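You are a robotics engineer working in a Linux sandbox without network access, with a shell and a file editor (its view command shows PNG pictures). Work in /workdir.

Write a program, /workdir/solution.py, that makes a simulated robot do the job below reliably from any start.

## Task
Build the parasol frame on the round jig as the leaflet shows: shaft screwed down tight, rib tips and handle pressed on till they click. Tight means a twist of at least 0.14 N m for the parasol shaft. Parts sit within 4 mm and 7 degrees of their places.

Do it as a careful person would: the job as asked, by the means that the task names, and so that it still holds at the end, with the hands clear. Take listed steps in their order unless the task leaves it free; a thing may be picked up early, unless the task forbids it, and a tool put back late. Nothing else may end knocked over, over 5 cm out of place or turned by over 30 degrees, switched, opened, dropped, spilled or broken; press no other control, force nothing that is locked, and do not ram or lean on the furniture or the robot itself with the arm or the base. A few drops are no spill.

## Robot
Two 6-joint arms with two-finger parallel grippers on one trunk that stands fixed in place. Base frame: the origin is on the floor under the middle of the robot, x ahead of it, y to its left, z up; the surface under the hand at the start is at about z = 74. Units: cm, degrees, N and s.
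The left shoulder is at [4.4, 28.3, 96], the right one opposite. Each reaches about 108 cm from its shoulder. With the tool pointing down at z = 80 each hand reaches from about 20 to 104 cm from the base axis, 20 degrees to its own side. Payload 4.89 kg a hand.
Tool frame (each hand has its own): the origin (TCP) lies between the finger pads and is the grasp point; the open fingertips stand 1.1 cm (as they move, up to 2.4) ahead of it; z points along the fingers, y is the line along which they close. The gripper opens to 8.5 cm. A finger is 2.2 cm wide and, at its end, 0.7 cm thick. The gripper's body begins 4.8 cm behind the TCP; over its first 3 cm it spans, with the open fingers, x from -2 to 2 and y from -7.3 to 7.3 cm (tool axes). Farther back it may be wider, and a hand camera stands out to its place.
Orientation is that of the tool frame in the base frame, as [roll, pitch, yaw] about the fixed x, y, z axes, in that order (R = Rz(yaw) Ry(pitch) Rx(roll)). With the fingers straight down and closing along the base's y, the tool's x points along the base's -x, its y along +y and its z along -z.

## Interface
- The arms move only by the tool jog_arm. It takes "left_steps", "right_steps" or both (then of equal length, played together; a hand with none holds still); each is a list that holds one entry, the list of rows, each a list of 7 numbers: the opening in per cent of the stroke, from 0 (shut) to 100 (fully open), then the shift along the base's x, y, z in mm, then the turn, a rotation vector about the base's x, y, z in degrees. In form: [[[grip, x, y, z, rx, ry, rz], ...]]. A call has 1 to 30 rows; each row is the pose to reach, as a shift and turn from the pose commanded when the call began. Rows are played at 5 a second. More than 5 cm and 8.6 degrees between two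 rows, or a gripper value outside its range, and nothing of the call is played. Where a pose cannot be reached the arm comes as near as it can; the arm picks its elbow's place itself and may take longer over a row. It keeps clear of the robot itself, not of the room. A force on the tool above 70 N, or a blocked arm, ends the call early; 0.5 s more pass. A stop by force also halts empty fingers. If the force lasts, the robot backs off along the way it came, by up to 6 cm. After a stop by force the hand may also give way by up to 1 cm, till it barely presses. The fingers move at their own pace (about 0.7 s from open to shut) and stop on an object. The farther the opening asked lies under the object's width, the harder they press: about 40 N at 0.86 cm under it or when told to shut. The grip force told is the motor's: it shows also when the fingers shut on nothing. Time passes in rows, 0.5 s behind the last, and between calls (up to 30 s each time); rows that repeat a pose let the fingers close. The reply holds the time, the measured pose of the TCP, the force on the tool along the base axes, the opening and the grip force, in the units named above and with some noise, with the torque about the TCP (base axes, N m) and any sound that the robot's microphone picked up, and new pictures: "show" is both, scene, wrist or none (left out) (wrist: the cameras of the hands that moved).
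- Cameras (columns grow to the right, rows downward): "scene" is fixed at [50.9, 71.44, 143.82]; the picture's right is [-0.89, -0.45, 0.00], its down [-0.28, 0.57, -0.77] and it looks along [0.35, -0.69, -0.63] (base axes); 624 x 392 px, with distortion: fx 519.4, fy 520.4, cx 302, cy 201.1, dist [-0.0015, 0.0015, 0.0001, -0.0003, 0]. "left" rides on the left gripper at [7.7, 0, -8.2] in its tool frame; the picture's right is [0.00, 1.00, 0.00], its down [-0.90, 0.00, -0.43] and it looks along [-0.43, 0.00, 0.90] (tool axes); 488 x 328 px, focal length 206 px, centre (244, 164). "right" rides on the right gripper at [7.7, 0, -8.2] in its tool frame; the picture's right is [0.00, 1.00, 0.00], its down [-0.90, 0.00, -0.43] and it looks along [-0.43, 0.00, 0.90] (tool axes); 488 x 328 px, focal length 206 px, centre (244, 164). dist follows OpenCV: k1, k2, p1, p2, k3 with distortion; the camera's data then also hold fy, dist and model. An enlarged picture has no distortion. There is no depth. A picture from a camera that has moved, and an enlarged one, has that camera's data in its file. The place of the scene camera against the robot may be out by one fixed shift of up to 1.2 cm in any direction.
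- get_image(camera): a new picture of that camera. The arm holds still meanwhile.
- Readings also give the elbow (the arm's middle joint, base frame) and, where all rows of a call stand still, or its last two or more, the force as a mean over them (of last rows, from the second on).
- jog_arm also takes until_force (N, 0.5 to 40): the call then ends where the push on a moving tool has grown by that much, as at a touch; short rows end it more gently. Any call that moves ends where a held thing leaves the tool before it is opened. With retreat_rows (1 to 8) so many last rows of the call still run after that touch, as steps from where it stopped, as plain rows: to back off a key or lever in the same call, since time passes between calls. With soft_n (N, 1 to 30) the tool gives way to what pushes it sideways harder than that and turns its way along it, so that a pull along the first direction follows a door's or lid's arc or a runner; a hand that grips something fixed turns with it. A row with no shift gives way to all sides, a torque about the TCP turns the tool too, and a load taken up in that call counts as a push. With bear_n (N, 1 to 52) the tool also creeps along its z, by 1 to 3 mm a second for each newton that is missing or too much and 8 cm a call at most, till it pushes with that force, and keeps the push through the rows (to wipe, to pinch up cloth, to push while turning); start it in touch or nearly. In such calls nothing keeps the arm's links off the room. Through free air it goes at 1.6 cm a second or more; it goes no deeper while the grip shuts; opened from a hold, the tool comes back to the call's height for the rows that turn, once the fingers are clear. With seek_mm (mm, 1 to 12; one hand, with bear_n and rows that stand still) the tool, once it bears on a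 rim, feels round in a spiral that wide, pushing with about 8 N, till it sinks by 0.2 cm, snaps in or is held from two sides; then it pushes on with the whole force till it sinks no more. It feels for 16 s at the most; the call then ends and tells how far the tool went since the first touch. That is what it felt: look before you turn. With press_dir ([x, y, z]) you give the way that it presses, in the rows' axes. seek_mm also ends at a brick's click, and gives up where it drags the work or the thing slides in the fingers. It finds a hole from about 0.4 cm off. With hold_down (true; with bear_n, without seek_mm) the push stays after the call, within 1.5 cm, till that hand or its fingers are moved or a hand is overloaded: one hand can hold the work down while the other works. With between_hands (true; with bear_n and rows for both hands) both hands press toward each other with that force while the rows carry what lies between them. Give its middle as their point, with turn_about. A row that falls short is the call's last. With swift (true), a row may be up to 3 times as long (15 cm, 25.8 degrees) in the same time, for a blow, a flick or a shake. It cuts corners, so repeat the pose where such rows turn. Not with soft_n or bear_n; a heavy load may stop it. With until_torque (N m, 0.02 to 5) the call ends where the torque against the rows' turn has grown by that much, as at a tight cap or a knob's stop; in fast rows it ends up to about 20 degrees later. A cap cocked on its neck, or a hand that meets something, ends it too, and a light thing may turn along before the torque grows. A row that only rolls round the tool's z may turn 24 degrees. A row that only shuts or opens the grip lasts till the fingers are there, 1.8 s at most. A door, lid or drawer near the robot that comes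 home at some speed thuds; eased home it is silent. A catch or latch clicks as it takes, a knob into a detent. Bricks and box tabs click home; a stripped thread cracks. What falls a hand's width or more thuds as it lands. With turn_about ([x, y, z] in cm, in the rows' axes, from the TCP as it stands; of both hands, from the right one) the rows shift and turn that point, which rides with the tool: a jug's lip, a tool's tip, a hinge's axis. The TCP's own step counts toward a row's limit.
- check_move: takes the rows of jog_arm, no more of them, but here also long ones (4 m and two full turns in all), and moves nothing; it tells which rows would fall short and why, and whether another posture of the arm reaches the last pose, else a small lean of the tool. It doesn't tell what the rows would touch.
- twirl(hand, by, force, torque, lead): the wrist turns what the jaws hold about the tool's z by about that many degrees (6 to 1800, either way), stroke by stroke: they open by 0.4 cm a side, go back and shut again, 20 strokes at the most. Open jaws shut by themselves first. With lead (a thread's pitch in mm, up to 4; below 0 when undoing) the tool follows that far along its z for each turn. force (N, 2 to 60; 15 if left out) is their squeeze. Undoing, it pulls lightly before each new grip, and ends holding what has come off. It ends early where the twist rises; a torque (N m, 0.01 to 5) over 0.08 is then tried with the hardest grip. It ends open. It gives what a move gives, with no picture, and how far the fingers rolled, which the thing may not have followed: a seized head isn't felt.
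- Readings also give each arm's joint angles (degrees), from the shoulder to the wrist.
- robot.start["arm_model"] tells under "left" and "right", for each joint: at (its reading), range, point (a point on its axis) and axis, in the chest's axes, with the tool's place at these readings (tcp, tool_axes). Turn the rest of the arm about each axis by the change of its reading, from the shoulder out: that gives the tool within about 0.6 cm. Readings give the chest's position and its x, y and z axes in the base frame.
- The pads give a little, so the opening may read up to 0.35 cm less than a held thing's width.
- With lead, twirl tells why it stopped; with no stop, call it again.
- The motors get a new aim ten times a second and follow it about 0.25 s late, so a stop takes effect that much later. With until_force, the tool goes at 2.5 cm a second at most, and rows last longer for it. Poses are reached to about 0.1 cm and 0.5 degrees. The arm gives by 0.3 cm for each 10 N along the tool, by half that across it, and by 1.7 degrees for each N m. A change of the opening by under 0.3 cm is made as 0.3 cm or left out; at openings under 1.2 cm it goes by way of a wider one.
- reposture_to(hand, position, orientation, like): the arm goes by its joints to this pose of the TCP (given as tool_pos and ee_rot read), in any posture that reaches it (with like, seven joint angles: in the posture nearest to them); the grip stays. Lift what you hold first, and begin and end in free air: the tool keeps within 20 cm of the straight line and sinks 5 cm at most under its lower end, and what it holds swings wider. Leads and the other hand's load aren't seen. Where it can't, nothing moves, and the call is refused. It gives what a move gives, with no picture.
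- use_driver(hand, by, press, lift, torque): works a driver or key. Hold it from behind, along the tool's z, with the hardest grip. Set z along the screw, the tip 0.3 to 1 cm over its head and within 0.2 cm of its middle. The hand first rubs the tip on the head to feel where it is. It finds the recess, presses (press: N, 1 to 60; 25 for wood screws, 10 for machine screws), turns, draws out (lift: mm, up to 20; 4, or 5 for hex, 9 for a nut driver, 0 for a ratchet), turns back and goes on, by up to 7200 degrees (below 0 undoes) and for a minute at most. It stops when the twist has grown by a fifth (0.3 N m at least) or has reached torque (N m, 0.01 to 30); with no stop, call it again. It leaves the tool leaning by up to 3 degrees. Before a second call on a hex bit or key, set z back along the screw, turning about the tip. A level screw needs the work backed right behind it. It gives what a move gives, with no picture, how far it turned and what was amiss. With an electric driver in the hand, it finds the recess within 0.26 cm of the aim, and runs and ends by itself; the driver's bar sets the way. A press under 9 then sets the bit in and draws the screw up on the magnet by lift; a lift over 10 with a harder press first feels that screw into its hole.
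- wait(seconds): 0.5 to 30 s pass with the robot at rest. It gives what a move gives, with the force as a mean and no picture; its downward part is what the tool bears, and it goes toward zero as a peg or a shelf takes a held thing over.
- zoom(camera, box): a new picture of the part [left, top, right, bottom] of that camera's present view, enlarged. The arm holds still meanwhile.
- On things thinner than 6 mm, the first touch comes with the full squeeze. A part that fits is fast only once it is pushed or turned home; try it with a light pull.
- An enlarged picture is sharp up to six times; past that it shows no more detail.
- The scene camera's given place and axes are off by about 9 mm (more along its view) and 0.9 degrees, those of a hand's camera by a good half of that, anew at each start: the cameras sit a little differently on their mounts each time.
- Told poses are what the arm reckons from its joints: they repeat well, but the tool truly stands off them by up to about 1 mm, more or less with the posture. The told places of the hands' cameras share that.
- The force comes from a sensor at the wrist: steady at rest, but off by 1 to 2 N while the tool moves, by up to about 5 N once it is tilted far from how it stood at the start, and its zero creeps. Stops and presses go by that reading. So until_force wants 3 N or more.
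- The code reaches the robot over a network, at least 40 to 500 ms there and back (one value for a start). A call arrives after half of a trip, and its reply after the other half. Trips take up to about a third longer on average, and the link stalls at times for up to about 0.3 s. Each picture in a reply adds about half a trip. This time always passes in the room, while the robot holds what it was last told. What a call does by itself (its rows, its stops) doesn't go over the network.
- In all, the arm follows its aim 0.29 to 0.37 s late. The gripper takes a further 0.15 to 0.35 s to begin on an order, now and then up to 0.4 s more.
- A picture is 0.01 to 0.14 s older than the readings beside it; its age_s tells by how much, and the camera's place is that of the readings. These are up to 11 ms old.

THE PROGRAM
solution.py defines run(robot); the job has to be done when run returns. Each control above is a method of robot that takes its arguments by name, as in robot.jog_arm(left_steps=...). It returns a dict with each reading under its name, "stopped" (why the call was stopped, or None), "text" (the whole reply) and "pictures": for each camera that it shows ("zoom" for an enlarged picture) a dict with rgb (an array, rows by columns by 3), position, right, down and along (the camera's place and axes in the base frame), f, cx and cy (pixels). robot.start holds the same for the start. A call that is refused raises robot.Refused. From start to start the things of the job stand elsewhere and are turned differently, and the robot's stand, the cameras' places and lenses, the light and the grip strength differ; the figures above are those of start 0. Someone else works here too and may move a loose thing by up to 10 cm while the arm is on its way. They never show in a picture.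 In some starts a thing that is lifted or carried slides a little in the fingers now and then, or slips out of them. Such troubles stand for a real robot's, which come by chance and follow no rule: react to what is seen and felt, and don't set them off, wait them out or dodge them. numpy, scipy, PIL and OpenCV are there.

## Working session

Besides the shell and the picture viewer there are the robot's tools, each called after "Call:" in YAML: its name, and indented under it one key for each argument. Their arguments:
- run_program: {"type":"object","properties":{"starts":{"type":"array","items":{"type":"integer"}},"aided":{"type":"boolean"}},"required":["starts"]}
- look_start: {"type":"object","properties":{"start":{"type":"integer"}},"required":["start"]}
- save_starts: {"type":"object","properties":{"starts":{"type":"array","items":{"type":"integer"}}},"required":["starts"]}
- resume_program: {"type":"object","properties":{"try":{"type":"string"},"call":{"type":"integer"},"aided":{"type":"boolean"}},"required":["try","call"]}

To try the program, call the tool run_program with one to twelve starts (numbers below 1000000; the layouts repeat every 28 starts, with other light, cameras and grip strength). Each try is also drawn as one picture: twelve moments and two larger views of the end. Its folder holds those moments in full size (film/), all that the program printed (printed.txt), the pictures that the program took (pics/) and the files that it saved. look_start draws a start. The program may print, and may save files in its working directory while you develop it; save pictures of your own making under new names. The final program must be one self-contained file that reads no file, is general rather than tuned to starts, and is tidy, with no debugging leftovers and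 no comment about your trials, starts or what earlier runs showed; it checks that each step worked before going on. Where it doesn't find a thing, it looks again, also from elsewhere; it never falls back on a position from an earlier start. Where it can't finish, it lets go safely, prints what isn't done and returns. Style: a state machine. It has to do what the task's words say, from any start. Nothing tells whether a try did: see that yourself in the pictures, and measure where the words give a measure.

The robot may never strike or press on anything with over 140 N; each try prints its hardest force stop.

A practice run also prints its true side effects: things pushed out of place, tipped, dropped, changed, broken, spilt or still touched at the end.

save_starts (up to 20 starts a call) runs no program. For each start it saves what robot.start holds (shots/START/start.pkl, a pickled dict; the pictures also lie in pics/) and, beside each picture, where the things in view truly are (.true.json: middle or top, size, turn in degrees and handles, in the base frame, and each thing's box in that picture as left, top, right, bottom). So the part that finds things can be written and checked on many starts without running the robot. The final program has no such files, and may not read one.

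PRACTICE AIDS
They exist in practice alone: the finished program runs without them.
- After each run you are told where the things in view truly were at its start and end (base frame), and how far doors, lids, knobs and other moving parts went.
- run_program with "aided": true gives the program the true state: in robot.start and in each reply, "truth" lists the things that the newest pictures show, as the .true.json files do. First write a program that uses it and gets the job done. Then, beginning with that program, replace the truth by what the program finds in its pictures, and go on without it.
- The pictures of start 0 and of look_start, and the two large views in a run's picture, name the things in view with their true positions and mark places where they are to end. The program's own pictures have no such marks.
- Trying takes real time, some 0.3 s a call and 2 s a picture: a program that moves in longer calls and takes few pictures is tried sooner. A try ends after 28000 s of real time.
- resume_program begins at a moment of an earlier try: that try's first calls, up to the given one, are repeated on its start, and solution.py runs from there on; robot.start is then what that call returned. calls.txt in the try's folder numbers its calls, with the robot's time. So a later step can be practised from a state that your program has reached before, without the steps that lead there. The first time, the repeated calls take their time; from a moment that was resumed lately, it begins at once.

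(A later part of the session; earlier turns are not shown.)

```bash
cd /workdir && cat src/d_*.py
```

```text
# ---------------------------------------------------------------- models of the things

ROUND = 15


class Station(NamedTuple):
    """A place to grip: the pads close along its y, and the untilted tool points along its -z."""
    pose: np.ndarray
    width: float
    cost: float = 0.0
    squeeze: float = 1.0
    tilts: range = range(-180, 180, 10)


@dataclass(eq=False)
class Kind:
    """Solids for keeping clear, and convex pieces by material for seeing.

    A part's origin lies at the end that goes in first, and it is fitted along its -z. It looks the same after a turn
    of `symmetry` about z. On a flat top it can rest with any of the `leanings` about x. Once fitted, it may
    still shift along and turn about its axes by `wobble`.
    A holder's first solid is its flat top, and its `berths` are the poses of the parts that it is made to hold.
    """
    name: str
    solids: list
    shapes: dict
    stations: list = field(default_factory=list)
    berths: dict = field(default_factory=dict)
    symmetry: int = ROUND
    leanings: tuple = (0,)
    wobble: tuple = (0.02, 0.02, 0.02, 0, 0, 0)
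    detail: int = 90

    @cached_property
    def balls(self):
        return balls(self.solids)

    @cached_property
    def points(self):
        return np.vstack([piece for pieces in self.shapes.values() for piece in pieces])

    @cached_property
    def middle(self):
        return (self.points.min(0) + self.points.max(0)) / 2

    @cached_property
    def radius(self):
        return norm(self.points - self.middle, axis=1).max()

    @cached_property
    def spins(self):
        return turn(Z, np.arange(0, 360, self.symmetry))

    def rests(self, leaning, step):
        """Poses in which it rests with its middle over the origin, turned in steps about the vertical."""
        pose = turn(X, leaning)
        x, y, _ = apply(pose, self.middle)
        pose = shift(-x, -y, -apply(pose, self.points)[:, 2].min() if leaning else 0) @ pose
        return turn(Z, np.arange(0, 360 if leaning % 180 else self.symmetry, step)) @ pose


def either_way(*stations):
    return [station._replace(pose=station.pose @ turn(Z, angle)) for station in stations for angle in (0, 180)]


def wooden(name, solids, **more):
    return Kind(name, solids, {wood: [vertices(solid) for solid in solids]}, **more)


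CROWN_RIM = np.array([(r * np.cos(a), r * np.sin(a), z) for r in (2.0, 2.6) for z in (2.8, 3.37)
                      for a in np.linspace(0.28 / r, np.pi / 3 - 0.28 / r, 7)])
CROWN = Kind("crown", [drum(0.8, 0, 1.8), drum(2.6, 1.8, 3.4), drum(0.3, 3.4, 5.6)],
             {red: lathe((2.6, 1.82), (2.6, 2.8)) + list(apply(turn(Z, 60 * np.arange(6)), CROWN_RIM))
              + [apply(turn(Z, 30), lathe((0.8, 0.03), (0.8, 1.9), count=6)[0])]},
             [Station(shift(z=2.6) @ turn(Z, angle), 5.2) for angle in (10, 30, 50)],
             symmetry=60, leanings=(0, 43), wobble=(0.05, 0.05, 0.03, 0.4, 0.4, 2), detail=160)

RIB_PIN = np.array([1.68, 3.85])
RIB_LINE = np.array([(1.42, 4.675), (3.6, 4.675), (8.1, 5.2), (13.0, 6.57), (17.15, 8.25)]) - RIB_PIN
RIB_END = shift(RIB_LINE[-1, 0], 0, RIB_LINE[-1, 1]) @ turn(Y, 68) @ shift(z=0.1)
SPIGOT = 1.33


def rib_point(radius):
    return shift(radius - RIB_PIN[0], 0, np.interp(radius - RIB_PIN[0], *RIB_LINE.T))


RIB = Kind("rib", [beam(a, b, 0.4, 0.55) for a, b in zip(RIB_LINE, RIB_LINE[1:])] + [drum(0.2, 0, 0.6)]
           + moved(RIB_END, [drum(0.17, 0, SPIGOT)]),
           {black: [np.vstack([corners([x], (-0.2, 0.2), (z - 0.275, z + 0.275)) for x, z in ends])
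                    for ends in zip(RIB_LINE, RIB_LINE[1:])]},
           either_way(*[Station(rib_point(radius), 0.4, cost) for radius, cost in ((4.6, 0.3), (6.5, 0), (9, 0.4), (14, 3))],
                      Station(rib_point(15) @ turn(Y, -22) @ turn(X, 90), 0.52, 4)),
           symmetry=360, leanings=(90, -90), wobble=(0.08, 0.08, 0.03, 1, 0.3, 1.5), detail=130)
KEEPER = Kind("keeper disc", [drum(2.4, 0, 0.9)], {steel: lathe((2.38, 0.84), (2.38, 0.9))}, [Station(shift(z=0.55), 4.8)])
SHAFT = Kind("shaft", [drum(1.0, 0, 4), drum(0.5, 4, 15)],
             {brass: lathe((1.0, 0), (1.0, 4)), mirror: lathe((0.5, 4), (0.5, 15))},
             [Station(shift(z=height), 1.0, cost) for height, cost in ((6, 0), (9.5, 0.2), (13.5, 0.5))],
             leanings=(91,), wobble=(0.08, 0.08, 0.05, 0.8, 0.8, 0))
RUNNER = Kind("runner", [drum(0.85, 0, 2.2), drum(1.2, 2.2, 3.2)],
              {red: lathe((0.85, 0), (0.83, 2.1), (1.16, 2.4), (1.16, 3.2))}, [Station(shift(z=2.8), 2.35)],
              leanings=(0, 82.6, 180))
HANDLE = Kind("handle", [drum(1.35, 0, 2.7), drum(1.5, 2.7, 5.5)],
              {red: [np.vstack(lathe((1.2, 0), (1.28, 0.15), (1.47, 3.6), (1.47, 4.9), (1.2, 5.5)))]},
              [Station(shift(z=4.2), 2.95)], leanings=(0, 86.8, 180))
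TIP = Kind("rib tip", [drum(0.5, 0, 2.55)],
           {red: [np.vstack(lathe((0.43, 0), (0.48, 0.08), (0.45, 1.3), (0.4, 1.68))),
                  np.vstack(lathe((0.4, 1.68), (0.5, 2.0), (0.49, 2.2), (0.41, 2.4), (0.2, 2.55)))]},
           [Station(shift(z=1.45), 1.0)] + either_way(Station(shift(z=1.275) @ turn(X, 90), 2.55, 0.5, 0.28, range(1))),
           leanings=(89.4,))

FORKS = turn(Z, 30 + 60 * np.arange(6))
FORK_SPAN = (10.78, 11.52)
FORK_PIECES = [corners(FORK_SPAN, (-0.88, 0.88), (1.2, 5.6))] + [
    np.vstack([corners(FORK_SPAN, (0.25 * s, 0.88 * s), (5.6, 6.25)), corners(FORK_SPAN, (0.62 * s, 0.88 * s), [6.9])])
    for s in (-1, 1)]
JIG = Kind("jig", [drum(13.5, 0, 1.2), drum(1.7, 1.2, 3.4)]
           + [solid for fork in FORKS for solid in moved(fork, [block(FORK_SPAN, (-0.88, 0.88), (1.2, 6.9))])],
           {blue: lathe((1.7, 1.2), (1.7, 3.4)) + [apply(fork, piece) for fork in FORKS for piece in FORK_PIECES],
            wood: lathe((13.5, 0), (13.5, 1.2), count=120)}, symmetry=60, detail=200)
RACK = wooden("rack", [block((-7.66, 4.69), (-9.2, 9.2), (0, 0.6)), block((-6.92, -6.1), (-9.15, 9.15), (0, 2.8)),
                       block((3.1, 3.9), (-9.15, 9.15), (0, 4.7))],
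              berths={RIB: [shift(-8.19, 3.1 * (k - 2.5), 1.37) for k in range(6)]}, symmetry=360)
STAND = wooden("stand", [block((-7.96, 7.96), (-3, 3), (0, 2.66))],
               berths={SHAFT: [shift(x, 0, 0.4) for x in (-4.9, 4.9)]}, symmetry=180)
TRAY = wooden("tray", [block((-2.15, 2.15), (-9.96, 9.96), (0, 0.8)), block((-0.83, 0.83), (-9.5, 9.5), (0.8, 1.2))],
              symmetry=180)
SHEET = shift(z=0.57) @ turn(Y, 30)
LEAFLET = Kind("leaflet", [block((-0.3, 17), (-21, 21), (0, 0.6))] + moved(SHEET, [block((-0.1, 6), (-21.2, 21.2), (0, 30))]),
               {paper: [apply(SHEET, corners((0, 0.2), (-21, 21), (0, 29.7))), corners((0, 15), (-21, 21), (0, 0.4))]},
               symmetry=360, detail=160)


def carried(kind, pose):
    """The balls that fill a thing in a pose."""
    return np.column_stack([apply(pose, kind.balls[:, :3]), kind.balls[:, 3]])


@dataclass(eq=False)
class Thing:
    kind: Kind
    pose: np.ndarray

    @property
    def solids(self):
        return moved(self.pose, self.kind.solids)

    @property
    def middle(self):
        return apply(self.pose, self.kind.middle)
```

```bash
cd /workdir && cat src/e_*.py
```

```text
# ---------------------------------------------------------------- matching models to pictures


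@dataclass
class Lens:
    """Corrections for one hand camera: of its pose, its focal length and its colours."""
    mount: np.ndarray = field(default_factory=frame)
    scale: float = 1.0
    gain: np.ndarray = field(default_factory=lambda: np.ones(3))

    def balance(self, rgb):
        """Sets the gain by a picture whose greenest part is the table."""
        colours = cv2.blur(rgb.astype(np.float32), (9, 9)).reshape(-1, 3)
        greenness = colours[:, 1] / (colours[:, 0] + colours[:, 2] + 30)
        self.gain = TABLE_COLOUR / np.median(colours[greenness > np.percentile(greenness, 80)], axis=0)


class View:
    """A picture, its camera, and the solids of the robot as it stood."""

    def __init__(self, picture, lens, robot):
        self.lens, self.robot, self.raw = lens, robot, picture["rgb"]
        axes = np.column_stack([picture[name] for name in ("right", "down", "along")])
        self.told = frame(picture["position"], Rotation.from_matrix(axes).as_matrix())
        self.told_focal, self.centre = picture["f"], np.array([picture["cx"], picture["cy"]]) - 0.5
        self.maps = {}

    @property
    def pose(self):
        return self.told @ self.lens.mount

    @property
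    def focal(self):
        return self.told_focal * self.lens.scale

    @cached_property
    def rgb(self):
        return cv2.GaussianBlur((self.raw * self.lens.gain).astype(np.float32), (0, 0), 0.6)

    @cached_property
    def open(self):
        """Mask of the pixels that do not show the robot."""
        mask = np.ones(self.raw.shape[:2], np.uint8)
        for solid in self.robot:
            points = vertices(solid)
            ahead = apply(inv(self.pose), points)[:, 2] > 1.5
            if ahead.mean() > 0.5:
                cv2.fillConvexPoly(mask, cv2.convexHull(self.pixels(points[ahead]).astype(np.int32)), 0)
        return mask

    def pixels(self, points):
        local = apply(inv(self.pose), points)
        return self.centre + self.focal * local[..., :2] / np.maximum(local[..., 2:], 0.5)

    def grain(self, points):
        """The size of a pixel at these points."""
        return norm(points - origin(self.pose), axis=-1) / self.focal

    def within(self, pixels):
        return ((pixels > 4) & (pixels < np.array(self.raw.shape[1::-1]) - 5)).all(-1)

    def shows(self, material, points):
        """Likeness to a material where points fall in the picture; NaN where they are out of view."""
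        if material not in self.maps:
            values = np.where(self.open, likeness(material, self.rgb), np.nan)
            self.maps[material] = np.pad(values, 1, constant_values=np.nan)
        values = self.maps[material]
        pixels = np.clip(self.pixels(points) + 1.5, 0, np.array(values.shape[::-1]) - 1).astype(int)
        return values[pixels[..., 1], pixels[..., 0]]


def outline(pieces, pose, view, count):
    """Points on the outline of convex pieces, and the unit directions in which the outline faces there."""
    pieces = [apply(pose, piece) for piece in pieces]
    hulls = []
    for piece in pieces:
        pixels = view.pixels(piece)
        order = cv2.convexHull(pixels.astype(np.float32), returnPoints=False)[:, 0]
        sides = np.roll(pixels[order], -1, 0) - pixels[order]
        hulls.append((piece[order], np.roll(piece[order], -1, 0), pixels[order], sides[:, ::-1] * [1, -1]))
    starts, ends, _, outward = map(np.concatenate, zip(*hulls))
    along = np.r_[0, np.cumsum(norm(outward, axis=1) + 1e-6)]
    samples = count * min(len(pieces), 3)
    places = np.interp((np.arange(samples) + 0.5) / samples * along[-1], along, np.arange(len(along)))
    side = places.astype(int)
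    points = starts[side] + (places - side)[:, None] * (ends - starts)[side]
    outward = unit(outward[side])
    beyond = view.pixels(points) + 1.5 * outward
    free = np.all([(beyond @ normals.T > (normals * pixels).sum(1)).any(1) for _, _, pixels, normals in hulls], 0)
    facing = unit(np.cross(points - origin(view.pose), (ends - starts)[side]))
    facing *= np.sign(((facing @ view.pose[:3, :2]) * outward).sum(1))[:, None]
    return points[free], facing[free]


def find_edges(view, material, points, facing, reach):
    """How far outward of each outline point the material ends, in cm; NaN where no such edge is within reach."""
    pixels = view.pixels(points)
    way = 100 * (view.pixels(points + 0.01 * facing) - pixels)
    step = max(0.5 / np.median(norm(way, axis=1)), reach / 30)
    count = int(np.ceil(reach / step))
    offsets = step * np.arange(-count - 9, count + 10)
    grid = (pixels[:, None] + offsets[:, None] * way[:, None]).astype(np.float32)
    colours = cv2.remap(view.rgb, grid[..., 0], grid[..., 1], cv2.INTER_LINEAR, borderMode=cv2.BORDER_REPLICATE)
    at, rows = np.arange(9, len(offsets) - 9), np.arange(len(points))
    contrast = norm(colours[:, at + 2] - colours[:, at - 2], axis=2)
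    if material is mirror:
        ending = ramp(contrast, 3, 13)
    else:
        alike = likeness(material, colours)
        beyond = np.minimum(alike[:, at + 4], alike[:, at + 9]) * ramp(contrast, 150, 80)
        ending = np.maximum(alike[:, at - 3], alike[:, at - 6]) * (1 - beyond)
    best = (ending * (contrast + 10) * (1 - 0.5 * np.abs(offsets[at]) / (count * step))).argmax(1)
    window = colours[rows[:, None], at[best, None] + np.arange(-6, 7)]
    inner, outer = window[:, :2].mean(1, keepdims=True), window[:, -2:].mean(1, keepdims=True)
    share = ((window - outer) * (inner - outer)).sum(2) / (((inner - outer) ** 2).sum(2) + 1e-6)
    found = offsets[at[best]] + step * (np.clip(share, -0.2, 1.2).sum(1) - 6.5)
    return np.where(ending[rows, best] > 0.4, found, np.nan)


@dataclass(eq=False)
class Guess:
    """A pose to be refined. `slack` is how far it may shift along and turn about the axes of `pivot`."""
    kind: Kind
    pose: np.ndarray
    slack: tuple
    pivot: np.ndarray = None
    around: list = field(default_factory=list)
    support: float = 0.0
    seen: float = 0.0

    def __post_init__(self):
        if self.pivot is None:
            self.pivot = frame(apply(self.pose, self.kind.middle))
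        if self.kind.symmetry == ROUND:
            self.slack = self.slack * np.r_[1, 1, 1, 1 - (self.pose[:3, 2] @ self.pivot[:3, :3]) ** 2]

    @property
    def rating(self):
        return self.support * min(self.seen, 1)

    def edges(self, view, drift, reach):
        """Visible outline points, their directions and distances to edges, and the visible share of the outline."""
        found, total = [(np.zeros((0, 3)), np.zeros((0, 3)), np.zeros(0))], 1e-6
        eye = origin(view.pose)
        for material, pieces in self.kind.shapes.items():
            points, facing = outline(pieces, frame(drift) @ self.pose, view, self.kind.detail)
            total += len(points)
            toward = unit(eye - points)
            visible = view.within(view.pixels(points))
            if visible.any():
                visible &= ~hidden(self.around, eye, points + 0.3 * toward)
                visible &= ~hidden(view.robot, eye - 4 * toward, points - (15 if material is black else 0) * toward, 0.05)
            if visible.any():
                points, facing = points[visible], facing[visible]
                found.append((points, facing, find_edges(view, material, points, facing, reach)))
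        points, facing, offsets = map(np.concatenate, zip(*found))
        return points, facing, offsets, len(points) / total


def leverage(pivot, points, facing):
    """How far outline points move outward for each cm and degree of motion in the pivot's axes."""
    return np.hstack([facing @ pivot[:3, :3], np.radians(np.cross(points - origin(pivot), facing) @ pivot[:3, :3])])


def refine(guesses, views, reach, drift=0.05, lens=None):
    """Moves the guesses till their outlines meet the edges in the views, and rates how well they do.

    Each camera may stand off its told place by about `drift`. If a lens is given, it is corrected as well.
    """
    slack = np.r_[np.ravel([guess.slack for guess in guesses]), [drift] * 3 * len(views), [0.6] * 6, 0.01] + 1e-5
    state, first_view = np.zeros(len(slack)), 6 * len(guesses)
    for span in np.geomspace(reach, min(reach, 0.15), 4 if reach > 0.3 else 2):
        blocks = []
        for (i, guess), (j, view) in itertools.product(enumerate(guesses), enumerate(views)):
            place = slice(first_view + 3 * j, first_view + 3 * j + 3)
            points, facing, offsets, seen = guess.edges(view, state[place], span)
            points, facing, found = points[offsets == offsets], facing[offsets == offsets], offsets[offsets == offsets]
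            rows = np.zeros((len(found), len(slack)))
            rows[:, 6 * i:6 * i + 6], rows[:, place] = leverage(guess.pivot, points, facing), facing
            if lens:
                rows[:, -7:-1] = -leverage(view.pose, points, facing)
                rows[:, -1] = -(facing @ view.pose[:3, 2]) * apply(inv(view.pose), points)[:, 2]
            blocks.append((rows, found, view.grain(points), np.full(len(found), seen / max(len(offsets), 1)),
                           np.full(len(found), i), [(i, seen)]))
        rows, offsets, blur, shares, owners, seen = map(np.concatenate, zip(*blocks))
        step, noise = np.zeros(len(slack)), 0.025 + 0.4 * blur
        for spread in span / np.array([2, 3, 5, 8, 12]):
            weights = 30 * shares / noise ** 2 / (1 + ((offsets - rows @ step) / np.maximum(spread, noise)) ** 2) ** 1.5
            step = np.linalg.solve(rows.T * weights @ rows + np.diag(slack ** -2.0),
                                   rows.T @ (weights * offsets) - state / slack ** 2)
        state += step
        met = shares * ramp(np.abs(offsets - rows @ step) / noise, 4, 0.5)
        for i, guess in enumerate(guesses):
            motion = guess.pivot @ twist(step[6 * i:6 * i + 6]) @ inv(guess.pivot)
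            guess.pose, guess.pivot = motion @ guess.pose, motion @ guess.pivot
            guess.seen = seen[seen[:, 0] == i, 1].sum()
            guess.support = met[owners == i].sum() / max(guess.seen, 0.12)
        if lens:
            lens.mount, lens.scale = lens.mount @ twist(step[-7:-1]), lens.scale * (1 + step[-1])
```

```bash
cd /workdir && cat src/f_*.py src/g_*.py
```

```text
# ---------------------------------------------------------------- finding things on the table

GRID = 0.25
BERTHED = (0.3, 0.3, 0.06, 0.5, 0.5, 1)
RESTING = (1.0, 1.0, 0.06, 0.3, 0.3, 15)
HELD_FAST = (0.03, 0.08, 0.04, 0.5, 0.7, 0.5)
SLID = (0.4, 0.1, 0.4, 0.7, 6, 0.7)
ASKEW = (1.0, 1.0, 1.0, 15, 15, 15)


def lattice(low, high, level, step):
    xs, ys = np.meshgrid(np.arange(low[0], high[0], step), np.arange(low[1], high[1], step), indexing="ij")
    return np.stack([xs, ys, np.full(xs.shape, float(level))], -1)


def fuse(material, views, points):
    """Mean likeness of points to a material; near and steep views count most."""
    total, weight = 0, 1e-12
    for view in views:
        values, rays = view.shows(material, points), origin(view.pose) - points
        trust = np.isfinite(values) * np.abs(rays[..., 2]) / (rays ** 2).sum(-1) ** 2
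        total, weight = total + trust * np.nan_to_num(values), weight + trust
    return (total / weight).astype(np.float32)


def table_corners(views, level):
    """The near right and the far left corner of the green top."""
    points = lattice((10, -110), (160, 110), level, 0.5)
    mask = cv2.morphologyEx((fuse(green, views, points) > 0.5).astype(np.uint8), cv2.MORPH_OPEN, np.ones((5, 5)))
    count, labels, sizes, _ = cv2.connectedComponentsWithStats(mask)
    if count < 2:
        raise Trouble("the table is not in sight")
    top = np.isin(labels, 1 + np.flatnonzero(sizes[1:, 4] > 0.3 * sizes[1:, 4].max()))
    rows, columns = (np.flatnonzero(sums > 0.25 * sums.max()) for sums in (top.sum(1), top.sum(0)))
    return points[rows[0], columns[0]], points[rows[-1], columns[-1]]


def stencil(pieces):
    """Weights that tell the footprint of convex pieces from a band round it."""
    half = int(max(np.abs(piece[:, :2]).max() for piece in pieces) / GRID) + 5
    inside = np.zeros((2 * half + 1,) * 2, np.uint8)
    for piece in pieces:
        cv2.fillConvexPoly(inside, cv2.convexHull(np.rint(half + piece[:, 1::-1] / GRID).astype(np.int32)), 1)
    band = cv2.dilate(inside, cv2.getStructuringElement(cv2.MORPH_ELLIPSE, (7, 7))) - inside
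    return (inside / inside.sum() - band / band.sum()).astype(np.float32)


def match(kind, pose, slack, views, around, drift=0.06):
    """The guess that fits the views best near a pose. A rib tip looks much the same either way round, so both are tried."""
    guesses = [Guess(kind, about(apply(pose, kind.middle), turn(Z, angle)) @ pose, slack, around=around)
               for angle in ((0, 180) if kind is TIP else (0,))]
    for guess in guesses if views else []:
        refine([guess], views, np.clip(0.12 * kind.radius, 0.6, 3), drift)
    return max(guesses, key=lambda guess: guess.rating)


class Search:
    """Looks for things in a set of views. Each find is added to `things`, which are not found twice."""

    def __init__(self, views, table, things, drift=0.06):
        self.views, self.things, self.drift = views, things, drift
        self.table = lattice(*table, table[0][2], GRID)
        self.maps = {}

    def floor(self):
        """The table's points, raised to the tops of the holders on it."""
        points = self.table.copy()
        for top in (thing.solids[0] for thing in self.things if not thing.kind.stations):
            points[gaps([top], self.table + 0.3 * Z, 0) < 0, 2] = origin(top.pose)[2] + top.half[2]
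        return points

    def chart(self, kind, material, floor, height):
        """Likeness to a material at a height over the floor, without what known things account for."""
        points = floor + height * Z
        if not kind.stations:
            return fuse(material, self.views, points) * (floor[..., 2] == self.table[..., 2])
        if (material, height) not in self.maps:
            self.maps[material, height] = fuse(material, self.views, points)
        alike = [solid for thing in self.things if material in thing.kind.shapes for solid in thing.solids]
        return self.maps[material, height] * (gaps(alike, points, 0.3) > 0)

    def sightings(self, kind, most=8):
        """Distinct resting poses whose footprints stand out in the charts, the likeliest first."""
        floor, rated = self.floor(), []
        for leaning in kind.leanings:
            rests = kind.rests(leaning, min(ROUND, np.degrees(0.45 / min(kind.radius, 8))))
            charts = {material: self.chart(kind, material, floor, min(apply(rests[0], np.vstack(pieces))[:, 2].mean(), 2.5))
                      for material, pieces in kind.shapes.items()}
            for rest in rests:
                score = sum(cv2.filter2D(charts[material], -1, stencil([apply(rest, piece) for piece in pieces]))
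                            for material, pieces in kind.shapes.items())
                rated.append((score.max(), frame(floor.reshape(-1, 3)[score.argmax()]) @ rest))
        poses = []
        for score, pose in sorted(rated, key=lambda pair: -pair[0]):
            differences = (difference(pose @ frame(kind.middle), other @ frame(kind.middle)) for other in poses)
            if score > 0.15 and len(poses) < most and all(norm(a) > 1.2 or norm(b) > 25 for a, b in differences):
                poses.append(pose)
        return poses

    def berths(self, kind):
        """Poses in the holders' berths that no known thing takes up."""
        poses = [thing.pose @ berth for thing in self.things for berth in thing.kind.berths.get(kind, [])]
        return [pose for pose in poses if all(norm(origin(pose) - origin(thing.pose)) > 1 for thing in self.things)]

    def test(self, kind, pose, slack):
        """Refines a pose in the views that show it largest."""
        middle = apply(pose, kind.middle)
        views = [view for view in self.views if np.isfinite(view.shows(green, apply(pose, kind.points))).mean() > 0.4]
        views.sort(key=lambda view: view.grain(middle))
        coarsest = max([kind.radius / 60] + [1.5 * view.grain(middle) for view in views[:2]])
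        views = [view for view in views if view.grain(middle) < coarsest][:4 + int(kind.radius / 4)]
        return match(kind, pose, slack, views, [solid for thing in self.things for solid in thing.solids], self.drift)

    def has_room(self, guess):
        """Whether a guess lies on the table and outside of the known things."""
        centres = carried(guess.kind, guess.pose)[:, :3]
        on_table = (centres[:, 0] < self.table[-1, -1, 0] - 1) & (centres[:, 1] > self.table[0, 0, 1] + 1)
        return (on_table & (gaps(guess.around, centres, 0) > 0)).mean() > 0.85

    def find(self, kind):
        """The best supported thing of a kind, in a berth or else anywhere, or None."""
        guesses = [guess for pose in self.berths(kind) if (guess := self.test(kind, pose, BERTHED)).rating > 0.4]
        if not guesses:
            guesses = [guess for pose in self.sightings(kind)
                       if (guess := self.test(kind, pose, RESTING)).rating > 0.52 and self.has_room(guess)]
        if not guesses:
            return None
        self.things.append(Thing(kind, max(guesses, key=lambda guess: guess.rating).pose))
        return self.things[-1]
# ---------------------------------------------------------------- moving the arms

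TRAVEL_MARGIN = 2.2
ARM_MARGIN = 3.0
VIEW_DIRECTIONS = (turn(Z, np.arange(0, 360, 15)) @ turn(Y, 180 - np.array([6, 20, 33, 46, 58, 70, 82]))[:, None]).reshape(-1, 4, 4)
VIEW_ROLLS = turn(Z, np.arange(0, 360, 30))


class Arm:
    """One arm with its gripper; `load` is the thing it holds and `hold` that thing's pose in the tool frame."""

    def __init__(self, cell, side):
        self.cell, self.side, self.sign = cell, side, 1 if side == "right" else -1
        self.opening = min(self.width, STROKE)
        self.load = self.hold = self.station = None
        self.home = shift(42, -30 * self.sign, 106) @ DOWN
        self.lens = Lens()
        self.first_view = View(cell.readings["pictures"][side], self.lens, self.solids)
        self.camera = inv(self.pose) @ self.first_view.told

    def reading(self, name):
        return np.array(self.cell.readings[f"{self.side}_{name}"], float)

    @property
    def pose(self):
        return frame(self.reading("tool_pos"), Rotation.from_euler("xyz", self.reading("ee_rot"), True).as_matrix())

    @property
    def joints(self):
        return np.delete(self.reading("joint angles"), 2)

    @property
    def width(self):
        return float(self.reading("gripper_width"))

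    @property
    def force(self):
        return self.reading("wrist_force")

    @property
    def gripping(self):
        return self.width > self.opening + 0.1 and self.reading("grip_force") > 5

    @property
    def other(self):
        return self.cell.left if self is self.cell.right else self.cell.right

    @property
    def solids(self):
        return moved(self.pose, hand_solids(self.width)) + [capsule(*link) for link in forward(self.sign, self.joints)[1]]

    @cached_property
    def parked(self):
        """The room that the arm takes up at home."""
        links = forward(self.sign, inverse(self.sign, self.home))[1]
        return grown(moved(self.home, hand_solids(STROKE)) + [capsule(*link) for link in links], ARM_MARGIN)

    def clearance(self, joints, solids, width, cargo=None):
        """Smallest distance of arm, hand and cargo (balls in the tool frame) from the solids, for each posture."""
        pose, links = forward(self.sign, joints)
        hand = hand_balls(round(width, 1))
        hand = hand if cargo is None else np.vstack([hand, cargo])
        centres = [apply(pose, hand[:, :3])] + [np.linspace(a, b, 7, axis=-2) for a, b, _ in links]
        radii = np.concatenate([hand[:, 3]] + [np.full(7, radius + 1) for *_, radius in links])
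        return gaps(solids, np.concatenate(centres, -2), radii).min(-1)

    def room(self, joints, solids):
        if self.load is None:
            return self.clearance(joints, solids, self.opening)
        return self.clearance(joints, solids, self.width, carried(self.load.kind, self.hold))

    def jog(self, poses, start=None, **options):
        """Plays poses as rows; returns why the call stopped early, or None."""
        offsets, turns = difference(np.asarray(poses), self.pose if start is None else start)
        rows = np.column_stack([np.full(len(offsets), 100 * self.opening / STROKE), 10 * offsets, turns])
        return self.cell.call("jog_arm", **{f"{self.side}_steps": [rows.tolist()]}, **options)["stopped"]

    def grip(self, opening):
        self.opening = float(np.clip(opening, 0, STROKE))
        self.jog([self.pose] * 3)

    def line(self, target, step=1.5, rest=2, **options):
        """Goes straight to a pose at `step` cm a row, and stays there for `rest` rows."""
        start = self.pose
        offset, rotation = difference(target, start)
        count = int(np.clip(np.ceil(max(norm(offset) / step, norm(rotation) / 6)), 1, 30 - rest))
        shares = np.minimum(np.arange(1, count + rest + 1) / count, 1)
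        return self.jog([about(origin(start), twist(share * np.r_[offset, rotation])) @ start for share in shares],
                        **options)

    def settle(self, target):
        """Takes out what is left of the distance to a pose in free air."""
        for _ in range(3):
            offset, rotation = difference(target, self.pose)
            if norm(offset) < 0.08 and norm(rotation) < 0.5:
                return
            self.line(target)

    def play(self, poses):
        """Goes through any number of poses, a row for each, and comes to rest at the last."""
        poses = [self.pose, *poses, poses[-1], poses[-1]]
        for first in range(1, len(poses), 30):
            stopped = self.jog(poses[first:first + 30], poses[first - 1])
            if stopped:
                raise Trouble(f"the {self.side} arm stopped on its way: {stopped}")

    def sweep(self, goal):
        """Turns the joints evenly to a posture, easing in and out."""
        path = np.linspace(self.joints, goal, 120)
        poses = forward(self.sign, path)[0]
        offsets, turns = difference(poses[1:], poses[:-1])
        effort = np.maximum.reduce([norm(offsets, axis=1) / 4.2, norm(turns, axis=1) / 7.5,
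                                    np.abs(np.diff(path, axis=0)).max(1) / 9 + 1e-6])
        effort = np.r_[0, np.cumsum(effort)]
        speeds = np.r_[0.4, np.ones(int(np.ceil(effort[-1]))), 0.6, 0.25]
        shares = np.interp(np.cumsum(speeds) / speeds.sum() * effort[-1], effort, np.linspace(0, 1, 120))
        self.play(forward(self.sign, path[0] + np.outer(shares, goal - path[0]))[0])

    def detours(self, ends):
        """Postures above, behind, beside and between two postures."""
        random = self.cell.random
        poses = [self.home]
        for end in forward(self.sign, ends)[0]:
            homeward = unit((origin(self.home) - origin(end)) * [1, 1, 0])
            poses += [frame(up * Z + back * homeward) @ end for up in (0, 2.5, 5, 9, 15, 24) for back in (0, 5, 12, 24)][1:]
            poses += [end @ shift(z=-back) for back in (5, 12)]
            poses += [about(origin(end), twist(random.normal([0, 0, 6, 0, 0, 0], [5, 5, 4, 12, 12, 12]))) @ end for _ in range(30)]
        postures = inverse(self.sign, np.array(poses))
        postures = postures[np.isfinite(postures[:, 0])]
        a, b = random.choice(postures, (2, 120))
        return np.vstack([postures, a + (b - a) * (0.7 * random.random((120, 1)) + 0.3 * random.random(a.shape))])

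    def drop(self, joints):
        """How far a held part would fall from each posture."""
        if self.load is None:
            return np.zeros(len(joints))
        near, far = self.cell.table
        middle = apply(forward(self.sign, joints)[0] @ self.hold, self.load.kind.middle)
        return middle[:, 2] - near[2] * ((middle[:, 0] > near[0] + 1) & (middle[:, 1] < far[1] - 1))

    def route(self, goal, margin=TRAVEL_MARGIN):
        """Postures that lead to the goal clear of everything known, by a roadmap that is checked lazily.

        A held part is kept low over the table.
        """
        solids = self.cell.obstacles(self)
        nodes = np.array([self.joints, goal])
        room = self.room(nodes, solids)
        if room[1] < -0.3:
            return None
        detours = self.detours(nodes)
        spare = self.room(detours, solids)
        nodes, room = np.vstack([nodes, detours[spare > margin]]), np.r_[room, spare[spare > margin]]
        lengths, drops = norm((nodes[:, None] - nodes) * JOINT_LEVER, axis=-1), self.drop(nodes)
        costs = 12 + lengths * (1 + (drops[:, None] + drops) / 16)
        checked = set()
        while len(checked) < 500:
            before, way = dijkstra(costs, indices=0, return_predecessors=True)[1], [1]
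            if before[1] < 0:
                break
            while way[0] != 0:
                way.insert(0, before[way[0]])
            unchecked = [edge for edge in zip(way, way[1:]) if edge not in checked]
            if not unchecked:
                return nodes[way[1:]]
            for i, j in unchecked:
                shares = np.linspace(0, 1, int(lengths[i, j] / 1.3) + 5)
                path = nodes[i] + np.outer(shares, nodes[j] - nodes[i])
                gain = margin * lengths[i, j] / 30 * shares
                need = np.minimum(np.minimum(room[i] + gain, room[j] + gain[::-1]) - 0.15, margin)
                if (self.room(path, solids) > need).all():
                    costs[i, j] = max(costs[i, j], 12 + lengths[i, j] * (0.6 + self.drop(path).mean() / 8))
                else:
                    costs[i, j] = 0
                    costs[i] *= 1.1
                    costs[:, j] *= 1.1
                checked.add((i, j))
        return self.route(goal, margin / 2) if margin > 0.6 else None

    def follow(self, way):
        for posture in way:
            if np.abs(posture - self.joints).max() > 0.5:
                self.sweep(posture)

    def travel(self, target):
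        goal = inverse(self.sign, target)
        way = self.route(goal) if np.isfinite(goal[0]) else None
        if way is None:
            self.cell.mishaps.append(target)
            raise Trouble(f"the {self.side} arm has no free way to {origin(target).round()}")
        self.follow(way)

    def park(self):
        self.travel(self.home)

    def picture(self, points=None):
        """A new view from where the hand is, enlarged to show just the points if any are given."""
        if points is None:
            return View(self.cell.call("get_image", camera=self.side)["pictures"][self.side], self.lens, self.solids + self.other.solids)
        first = self.first_view
        size = np.array(first.raw.shape[1::-1])
        pixels = np.clip(first.pixels(apply(first.told @ inv(self.pose @ self.camera), points)), 0, size)
        half = size / 2 * np.clip(((np.ptp(pixels, axis=0) * 1.2 + 24) / size).max(), 1 / 6, 1)
        middle = np.clip((pixels.min(0) + pixels.max(0)) / 2, half, size - half)
        box = np.rint([*(middle - half), *(middle + half)]).astype(int).tolist()
        picture = self.cell.call("zoom", camera=self.side, box=box)["pictures"]["zoom"]
        return View(picture, self.lens, self.solids + self.other.solids)

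    def face(self, target, distances, wish, aim=(-14, 0, 0)):
        """Brings the camera to where it faces a point; `wish` gives the cost of camera poses [place, roll].

        The camera is turned by `aim` from there, so that the point shows clear of the fingers.
        """
        places = np.concatenate([frame(target) @ VIEW_DIRECTIONS @ shift(z=-distance) for distance in distances])
        cameras = places[:, None] @ VIEW_ROLLS @ twist(np.r_[0.0, 0, 0, aim])
        tools = cameras @ inv(self.camera)
        joints = inverse(self.sign, tools)
        costs = wish(cameras) + strain(joints) / 3 + np.nan_to_num(norm((joints - self.joints) * JOINT_LEVER, axis=-1)) / 90
        order = np.argsort(costs, axis=None)[:min(np.isfinite(costs).sum(), 2400)]
        solids, failures = self.cell.obstacles(self), 0
        for batch in np.array_split(order, 40):
            clear = batch[self.room(joints.reshape(-1, 6)[batch], solids) > TRAVEL_MARGIN] if len(batch) else []
            if len(clear) and failures < 3:
                way = self.route(joints.reshape(-1, 6)[clear[0]])
                if way is not None:
                    return self.follow(way)
                failures += 1
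        raise Trouble(f"the {self.side} camera finds no place to look from")

    def watch(self, points, solids, avoid):
        """An enlarged view of points from where the solids hide few of them, and not along the directions to avoid."""
        def wish(cameras):
            rays = origin(cameras[:, :1]) - points.mean(0)
            covered = hidden(solids, origin(cameras[:, :1]), points + 0.3 * unit(rays)).mean(1, keepdims=True)
            return 7 * covered + 2.5 * ((unit(rays) @ np.transpose(avoid)) ** 2).sum(-1) + norm(rays, axis=-1) / 25

        self.face(points.mean(0), (22, 29, 38, 50), wish)
        return self.picture(points)


class Cell:
    """The robot with its latest readings, and what is known of the things round it."""

    def __init__(self, robot):
        self.robot, self.readings = robot, dict(robot.start)
        self.left, self.right = self.arms = Arm(self, "left"), Arm(self, "right")
        self.table, self.furniture, self.things = None, [], []
        self.clicks, self.mishaps = 0, []
        self.random = np.random.default_rng(0)

    def call(self, control, **arguments):
        reply = getattr(self.robot, control)(**arguments)
        self.readings.update(reply)
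        self.clicks += any(sound in str(reply.get("heard")) for sound in ("snap", "click"))
        for arm in self.arms:
            if arm.load:
                arm.load.pose = arm.pose @ arm.hold
        return reply

    def scenery(self, *without):
        return self.furniture + [solid for thing in self.things if thing not in without for solid in thing.solids]

    def obstacles(self, arm, *without):
        return self.scenery(arm.load, *without) + grown(arm.other.solids, ARM_MARGIN)
```

```bash
cd /workdir && cat src/h_*.py src/i_*.py
```

```text
# ---------------------------------------------------------------- getting to know the workplace

TABLE_HEIGHT = 74.0
TALLEST_THING = 27.0
CALIBRATION_AIMS = [(-18, 0, 0), (-14, 28, 0), (-14, -28, 0), (-20, 0, 0), (-5, 30, 0), (-5, -30, 0), (-18, 0, 0)]
INVENTORY = {LEAFLET: 1, RACK: 1, STAND: 1, TRAY: 1, CROWN: 1, HANDLE: 1, RUNNER: 1, SHAFT: 1, KEEPER: 1, TIP: 6, RIB: 6}


def novelty(cameras, views):
    """How far camera poses are from the most alike of the views, in cm and degrees."""
    return np.min([norm(origin(cameras) - origin(view.pose), axis=-1) + angle_between(cameras[..., :3, 2], view.pose[:3, 2])
                   + 0.3 * angle_between(cameras[..., :3, 0], view.pose[:3, 0]) for view in views] or [0], axis=0)


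def furnish(cell, views, level):
    """Takes the table's place from the views. It stands in a corner, with a door frame before it in the right wall."""
    (front, right, _), (back, _, _) = cell.table = table_corners(views, level)
    cell.furniture = [block((0, 200), (-200, 200), (0, level)), block((back, 200), (-200, 200), (0, 250)),
                      block((0, 200), (-200, right), (0, 250)), block((0, front - 6), (-200, right + 3), (0, 250))]


def unexplored(cell):
    """A stand-in for whatever may be on the table."""
    near, far = cell.table
    return Thing(Kind("unknown", [block(*zip(near, far + TALLEST_THING * Z))], {}), frame())


def orient(cell):
    """Finds the table and the jig, and calibrates both hand cameras on the jig."""
    overview = [arm.first_view for arm in cell.arms]
    for arm in cell.arms:
        arm.opening = 1.5
        arm.travel(shift(68, -20 * arm.sign, 114) @ DOWN)
        overview.append(arm.picture())
        arm.lens.balance(overview[-1].raw)
    furnish(cell, overview, TABLE_HEIGHT)
    jig = Search(overview, cell.table, [], drift=0.6).find(JIG)
    if jig is None:
        raise Trouble("the jig is not in sight")
    cell.things, guesses = [unexplored(cell)], []
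    for arm in cell.arms:
        arm.other.park()
        views = []
        for aim in CALIBRATION_AIMS:
            arm.face(jig.middle, (38, 44, 52), lambda cameras: (lean(cameras) / 40) ** 2 - novelty(cameras, views) / 20, aim)
            views.append(arm.picture(apply(jig.pose, JIG.points)))
        guesses.append(Guess(JIG, jig.pose, (2, 2, 0.3, 0, 0, 5)))
        for reach in (1.2, 0.3):
            refine(guesses[-1:], views, reach, lens=arm.lens)
        if guesses[-1].support < 0.6:
            raise Trouble(f"the {arm.side} camera's pictures of the jig do not agree")
    offset, rotation = difference(guesses[1].pose, guesses[0].pose)
    jig.pose = about(jig.middle, twist(np.r_[offset, rotation] / 2)) @ guesses[0].pose
    return jig


def survey(cell, jig, fixed, earlier):
    """Looks over the whole table, from other places than in the earlier views, and finds the loose things anew."""
    known = [thing for thing in cell.things if thing.kind in INVENTORY]
    (_, right, level), (_, left, _) = cell.table
    views = []
    for y in np.linspace(left - 22, right + 16, 9):
        arm, patch = cell.left if y > jig.middle[1] else cell.right, shift(jig.middle[0], y, level)
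        arm.other.park()
        arm.face(origin(patch), (36, 42, 48),
                 lambda cameras: ((lean(cameras) - 28) / 13) ** 2 + cameras[..., 2, 3] / 20
                 - novelty(cameras, earlier + views) / 30)
        views += [arm.picture(), arm.picture(apply(patch, ring(13, 0)))]
    furnish(cell, views, origin(jig.pose)[2])
    search = Search(views, cell.table, [jig] + fixed)
    for kind, count in INVENTORY.items():
        for _ in range(count - sum(thing.kind is kind for thing in fixed)):
            if not search.find(kind):
                search.things += [thing for thing in known if thing.kind is kind and not kind.stations]
                break
    cell.things = search.things
    return views
# ---------------------------------------------------------------- choosing grips and stopovers

PAD_POINTS = [(0, 1.1, 0), (0, 0.7, 0.3), (0, 0.33, 0.8), (0.55, 0.5, 1.2), (-0.55, 0.5, 1.2), (0.35, 0.24, 1.5),
              (-0.35, 0.24, 1.5), (0.6, 0.16, 2.0), (-0.6, 0.16, 2.0), (0.85, 0.22, 3.0), (-0.85, 0.22, 3.0)]
PLAY = 0.9
LIFT = 3.5
APPROACH = 4.2
HANDLING_COST = 2.5


class Grasp(NamedTuple):
    """The tool's pose in the part's frame."""
    pose: np.ndarray
    station: Station
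    cost: float


class Place(NamedTuple):
    """Where a part can stay and the way it leaves from there; `owner` is the part that lies there, or the seat."""
    pose: np.ndarray
    way_out: np.ndarray = LIFT * Z
    owner: object = None
    cost: float = 0.0


class Leg(NamedTuple):
    """One arm takes a part from `start` to `end`, the places' poses being spun to suit the grasp."""
    arm: Arm
    grasp: Grasp
    start: Place
    end: Place


def grasp_pose(station, tilt, aside=0.0, depth=1.2):
    """The station lies `aside` from the pads' middle line and `depth` behind their ends."""
    return station.pose @ turn(Y, tilt) @ DOWN @ shift(-aside, 0, depth - fingertip(station.width))


@lru_cache(maxsize=None)
def grasps(kind):
    """All grasps in which only the pads touch the part."""
    found = []
    for station in kind.stations:
        hand = balls(hand_solids(station.width)[4:])
        for tilt, (aside, depth, cost) in itertools.product(station.tilts, PAD_POINTS):
            pose = grasp_pose(station, tilt, aside, depth)
            if gaps(kind.solids, apply(pose, hand[:, :3]), hand[:, 3]).min() > 0.4:
                found.append(Grasp(pose, station, station.cost + cost))
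    return found


def stopovers(cell, kind, count=10):
    """Places on the bare table, well apart, where a part can be set down and taken anew."""
    near, far = cell.table
    spots = lattice(near + [6, 14, 0], far - [22, 14, 0], near[2], 2.0).reshape(-1, 3)
    loads = [arm.load for arm in cell.arms]
    room = gaps([solid for thing in cell.things if thing not in loads for solid in thing.solids], spots + 0.5 * Z, 0, cap=8)
    costs = np.where(room > kind.radius + 2.5, (8 - room) / 5 + norm(spots - (near + far) / 2, axis=1) / 40, np.inf)
    places = []
    while count and np.isfinite(costs.min()):
        spot, count = spots[costs.argmin()], count - 1
        places += [Place(frame(spot) @ rest, cost=costs.min()) for rest in kind.rests(kind.leanings[0], ROUND)]
        places += [Place(frame(spot) @ rest, cost=costs.min() + 0.5) for leaning in kind.leanings[1:] if 80 < abs(leaning) < 100
                   for rest in kind.rests(leaning, 2 * ROUND)]
        costs[norm(spots - spot, axis=1) < 9] = np.inf
    return places


class Planner:
    """Finds the cheapest chain of grasps and places that brings a part to a goal.

    Each way for an arm to hold the part at a place links that place with that arm's grasp. The links that matter
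    are checked for clearance till the cheapest chain has none left unchecked.
    """

    def __init__(self, cell, kind, starts, between, goals):
        self.cell, self.places, self.grasps = cell, starts + between + goals, grasps(kind)
        self.holder = next((arm for arm in cell.arms if arm.load), None)
        if self.holder:
            self.grasps = self.grasps + [Grasp(inv(self.holder.hold), self.holder.station, 0.0)]
        index = np.arange(len(self.places))
        self.at_start, self.at_goal = (np.where(mask, 0, np.inf) for mask in (index < len(starts), index >= len(index) - len(goals)))
        self.in_hand = np.full(2 * len(self.grasps), np.inf)
        if self.holder:
            self.in_hand[cell.arms.index(self.holder) - 2] = 0
        self.poses = np.array([place.pose for place in self.places])[:, None] @ kind.spins
        self.link()
        self.cost, self.first_leg = self.solve()

    def link(self):
        """Lists the links whose hand is above the table and within reach."""
        poses = np.array([grasp.pose for grasp in self.grasps])
        widths = np.array([grasp.station.width for grasp in self.grasps])[:, None, None]
        x, y, z, height = np.einsum("psi,gij->jgps", self.poses[..., 2, :], poses, optimize=True)
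        lowest = height + np.minimum(z * fingertip(widths) - 1.1 * np.abs(x) - (widths / 2 + 1) * np.abs(y), -9 * z - 4)
        grasp, place, spin = np.tile(np.nonzero((lowest > self.cell.table[0][2] - 0.05) & (z < 0.4)), 2)
        side = np.repeat([0, 1], len(grasp) // 2)
        tools = self.poses[place, spin] @ poses[grasp]
        costs = np.concatenate([strain(inverse(arm.sign, tools[side == i])) for i, arm in enumerate(self.cell.arms)])
        costs += HANDLING_COST + (lean(tools) / 50) ** 2 + 2 * np.abs(tools[:, 2, 1])
        costs += np.array([g.cost for g in self.grasps])[grasp] / 2 + np.array([p.cost for p in self.places])[place] / 2
        for mishap in self.cell.mishaps:
            costs += 3 * (np.abs(tools - mishap)[:, :3] < [0.2, 0.2, 0.2, APPROACH + 1]).all((1, 2))
        hand = 2 * grasp + side
        keep = np.isfinite(costs)
        self.hand, self.place, self.spin, self.tools, self.costs = (a[keep] for a in (hand, place, spin, tools, costs))

    def spread(self, at_place, in_hand):
        """Cheapest costs from those given to every place and every arm's grasp."""
        at_place, in_hand = at_place.copy(), in_hand.copy()
        for _ in range(4):
            np.minimum.at(in_hand, self.hand, at_place[self.place] + self.costs)
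            np.minimum.at(at_place, self.place, in_hand[self.hand] + self.costs)
        return at_place, in_hand

    def check(self, links):
        """Adds the cost of coming and going to links; infinite where there is no room for it."""
        groups = {}
        for link in links:
            owner = self.places[self.place[link]].owner
            key = self.hand[link] % 2, self.grasps[self.hand[link] // 2].station.width, owner if isinstance(owner, Thing) else None
            groups.setdefault(key, []).append(link)
        for (side, width, part), group in groups.items():
            arm, tools = self.cell.arms[side], self.tools[group]
            ways = np.array([self.places[place].way_out for place in self.place[group]])
            joints = inverse(arm.sign, np.stack([tools, tools @ shift(z=-APPROACH / 3), tools @ shift(z=-APPROACH),
                                                 frame(ways / 2) @ tools, frame(ways) @ tools]))
            room = np.where(np.ptp(joints, axis=0).max(1) < 50, 1.0, 0.0)
            solids = self.cell.scenery(part, self.holder and self.holder.load) + arm.other.parked
            for postures in joints:
                if (free := room > 0).any():
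                    room[free] = np.minimum(room[free], arm.clearance(postures[free], solids, width + PLAY))
            extra = np.maximum(1.2 - 2 * room, 0) + np.nan_to_num(strain(joints).max(0)) - strain(joints[0])
            self.costs[group] += np.where(room > 0, extra, np.inf)

    def solve(self):
        """The cost of the cheapest chain and its first leg."""
        checked, batch = np.zeros(len(self.costs), bool), 60
        while True:
            to_place, to_hand = self.spread(self.at_start, self.in_hand)
            from_place, from_hand = self.spread(self.at_goal, np.full(len(self.in_hand), np.inf))
            through = self.costs + np.minimum(to_place[self.place] + from_hand[self.hand], to_hand[self.hand] + from_place[self.place])
            if not np.isfinite(through).any():
                return np.inf, None
            unchecked = np.flatnonzero(~checked & np.isfinite(through))
            if not (through[unchecked] < through.min() + 1e-6).any():
                break
            unchecked = unchecked[np.argsort(through[unchecked])]
            at_ends = np.isfinite(np.minimum(self.at_start, self.at_goal))[self.place[unchecked]]
            links = np.union1d(unchecked[:batch], unchecked[at_ends][:batch])
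            self.check(links)
            checked[links], batch = True, batch * 3 // 2
        take = None if self.holder else np.argmin(self.at_start[self.place] + self.costs + from_hand[self.hand])
        hand = self.in_hand.argmin() if self.holder else self.hand[take]
        give = np.argmin(np.where(self.hand == hand, self.costs + from_place[self.place], np.inf))
        start = None if self.holder else self.spun(take)
        return through.min(), Leg(self.cell.arms[hand % 2], self.grasps[hand // 2], start, self.spun(give))

    def spun(self, link):
        return self.places[self.place[link]]._replace(pose=self.poses[self.place[link], self.spin[link]])


def hardest_pair(cell, kind, starts, goals):
    """Shares out like parts among their seats, and tells the start and the goal that are the hardest to join."""
    costs = np.array([[min(Planner(cell, kind, [start], [], [goal]).cost, 50) for goal in goals] for start in starts])
    row, column = max(zip(*linear_sum_assignment(costs)), key=lambda pair: costs[pair])
    return starts[row], goals[column]
```

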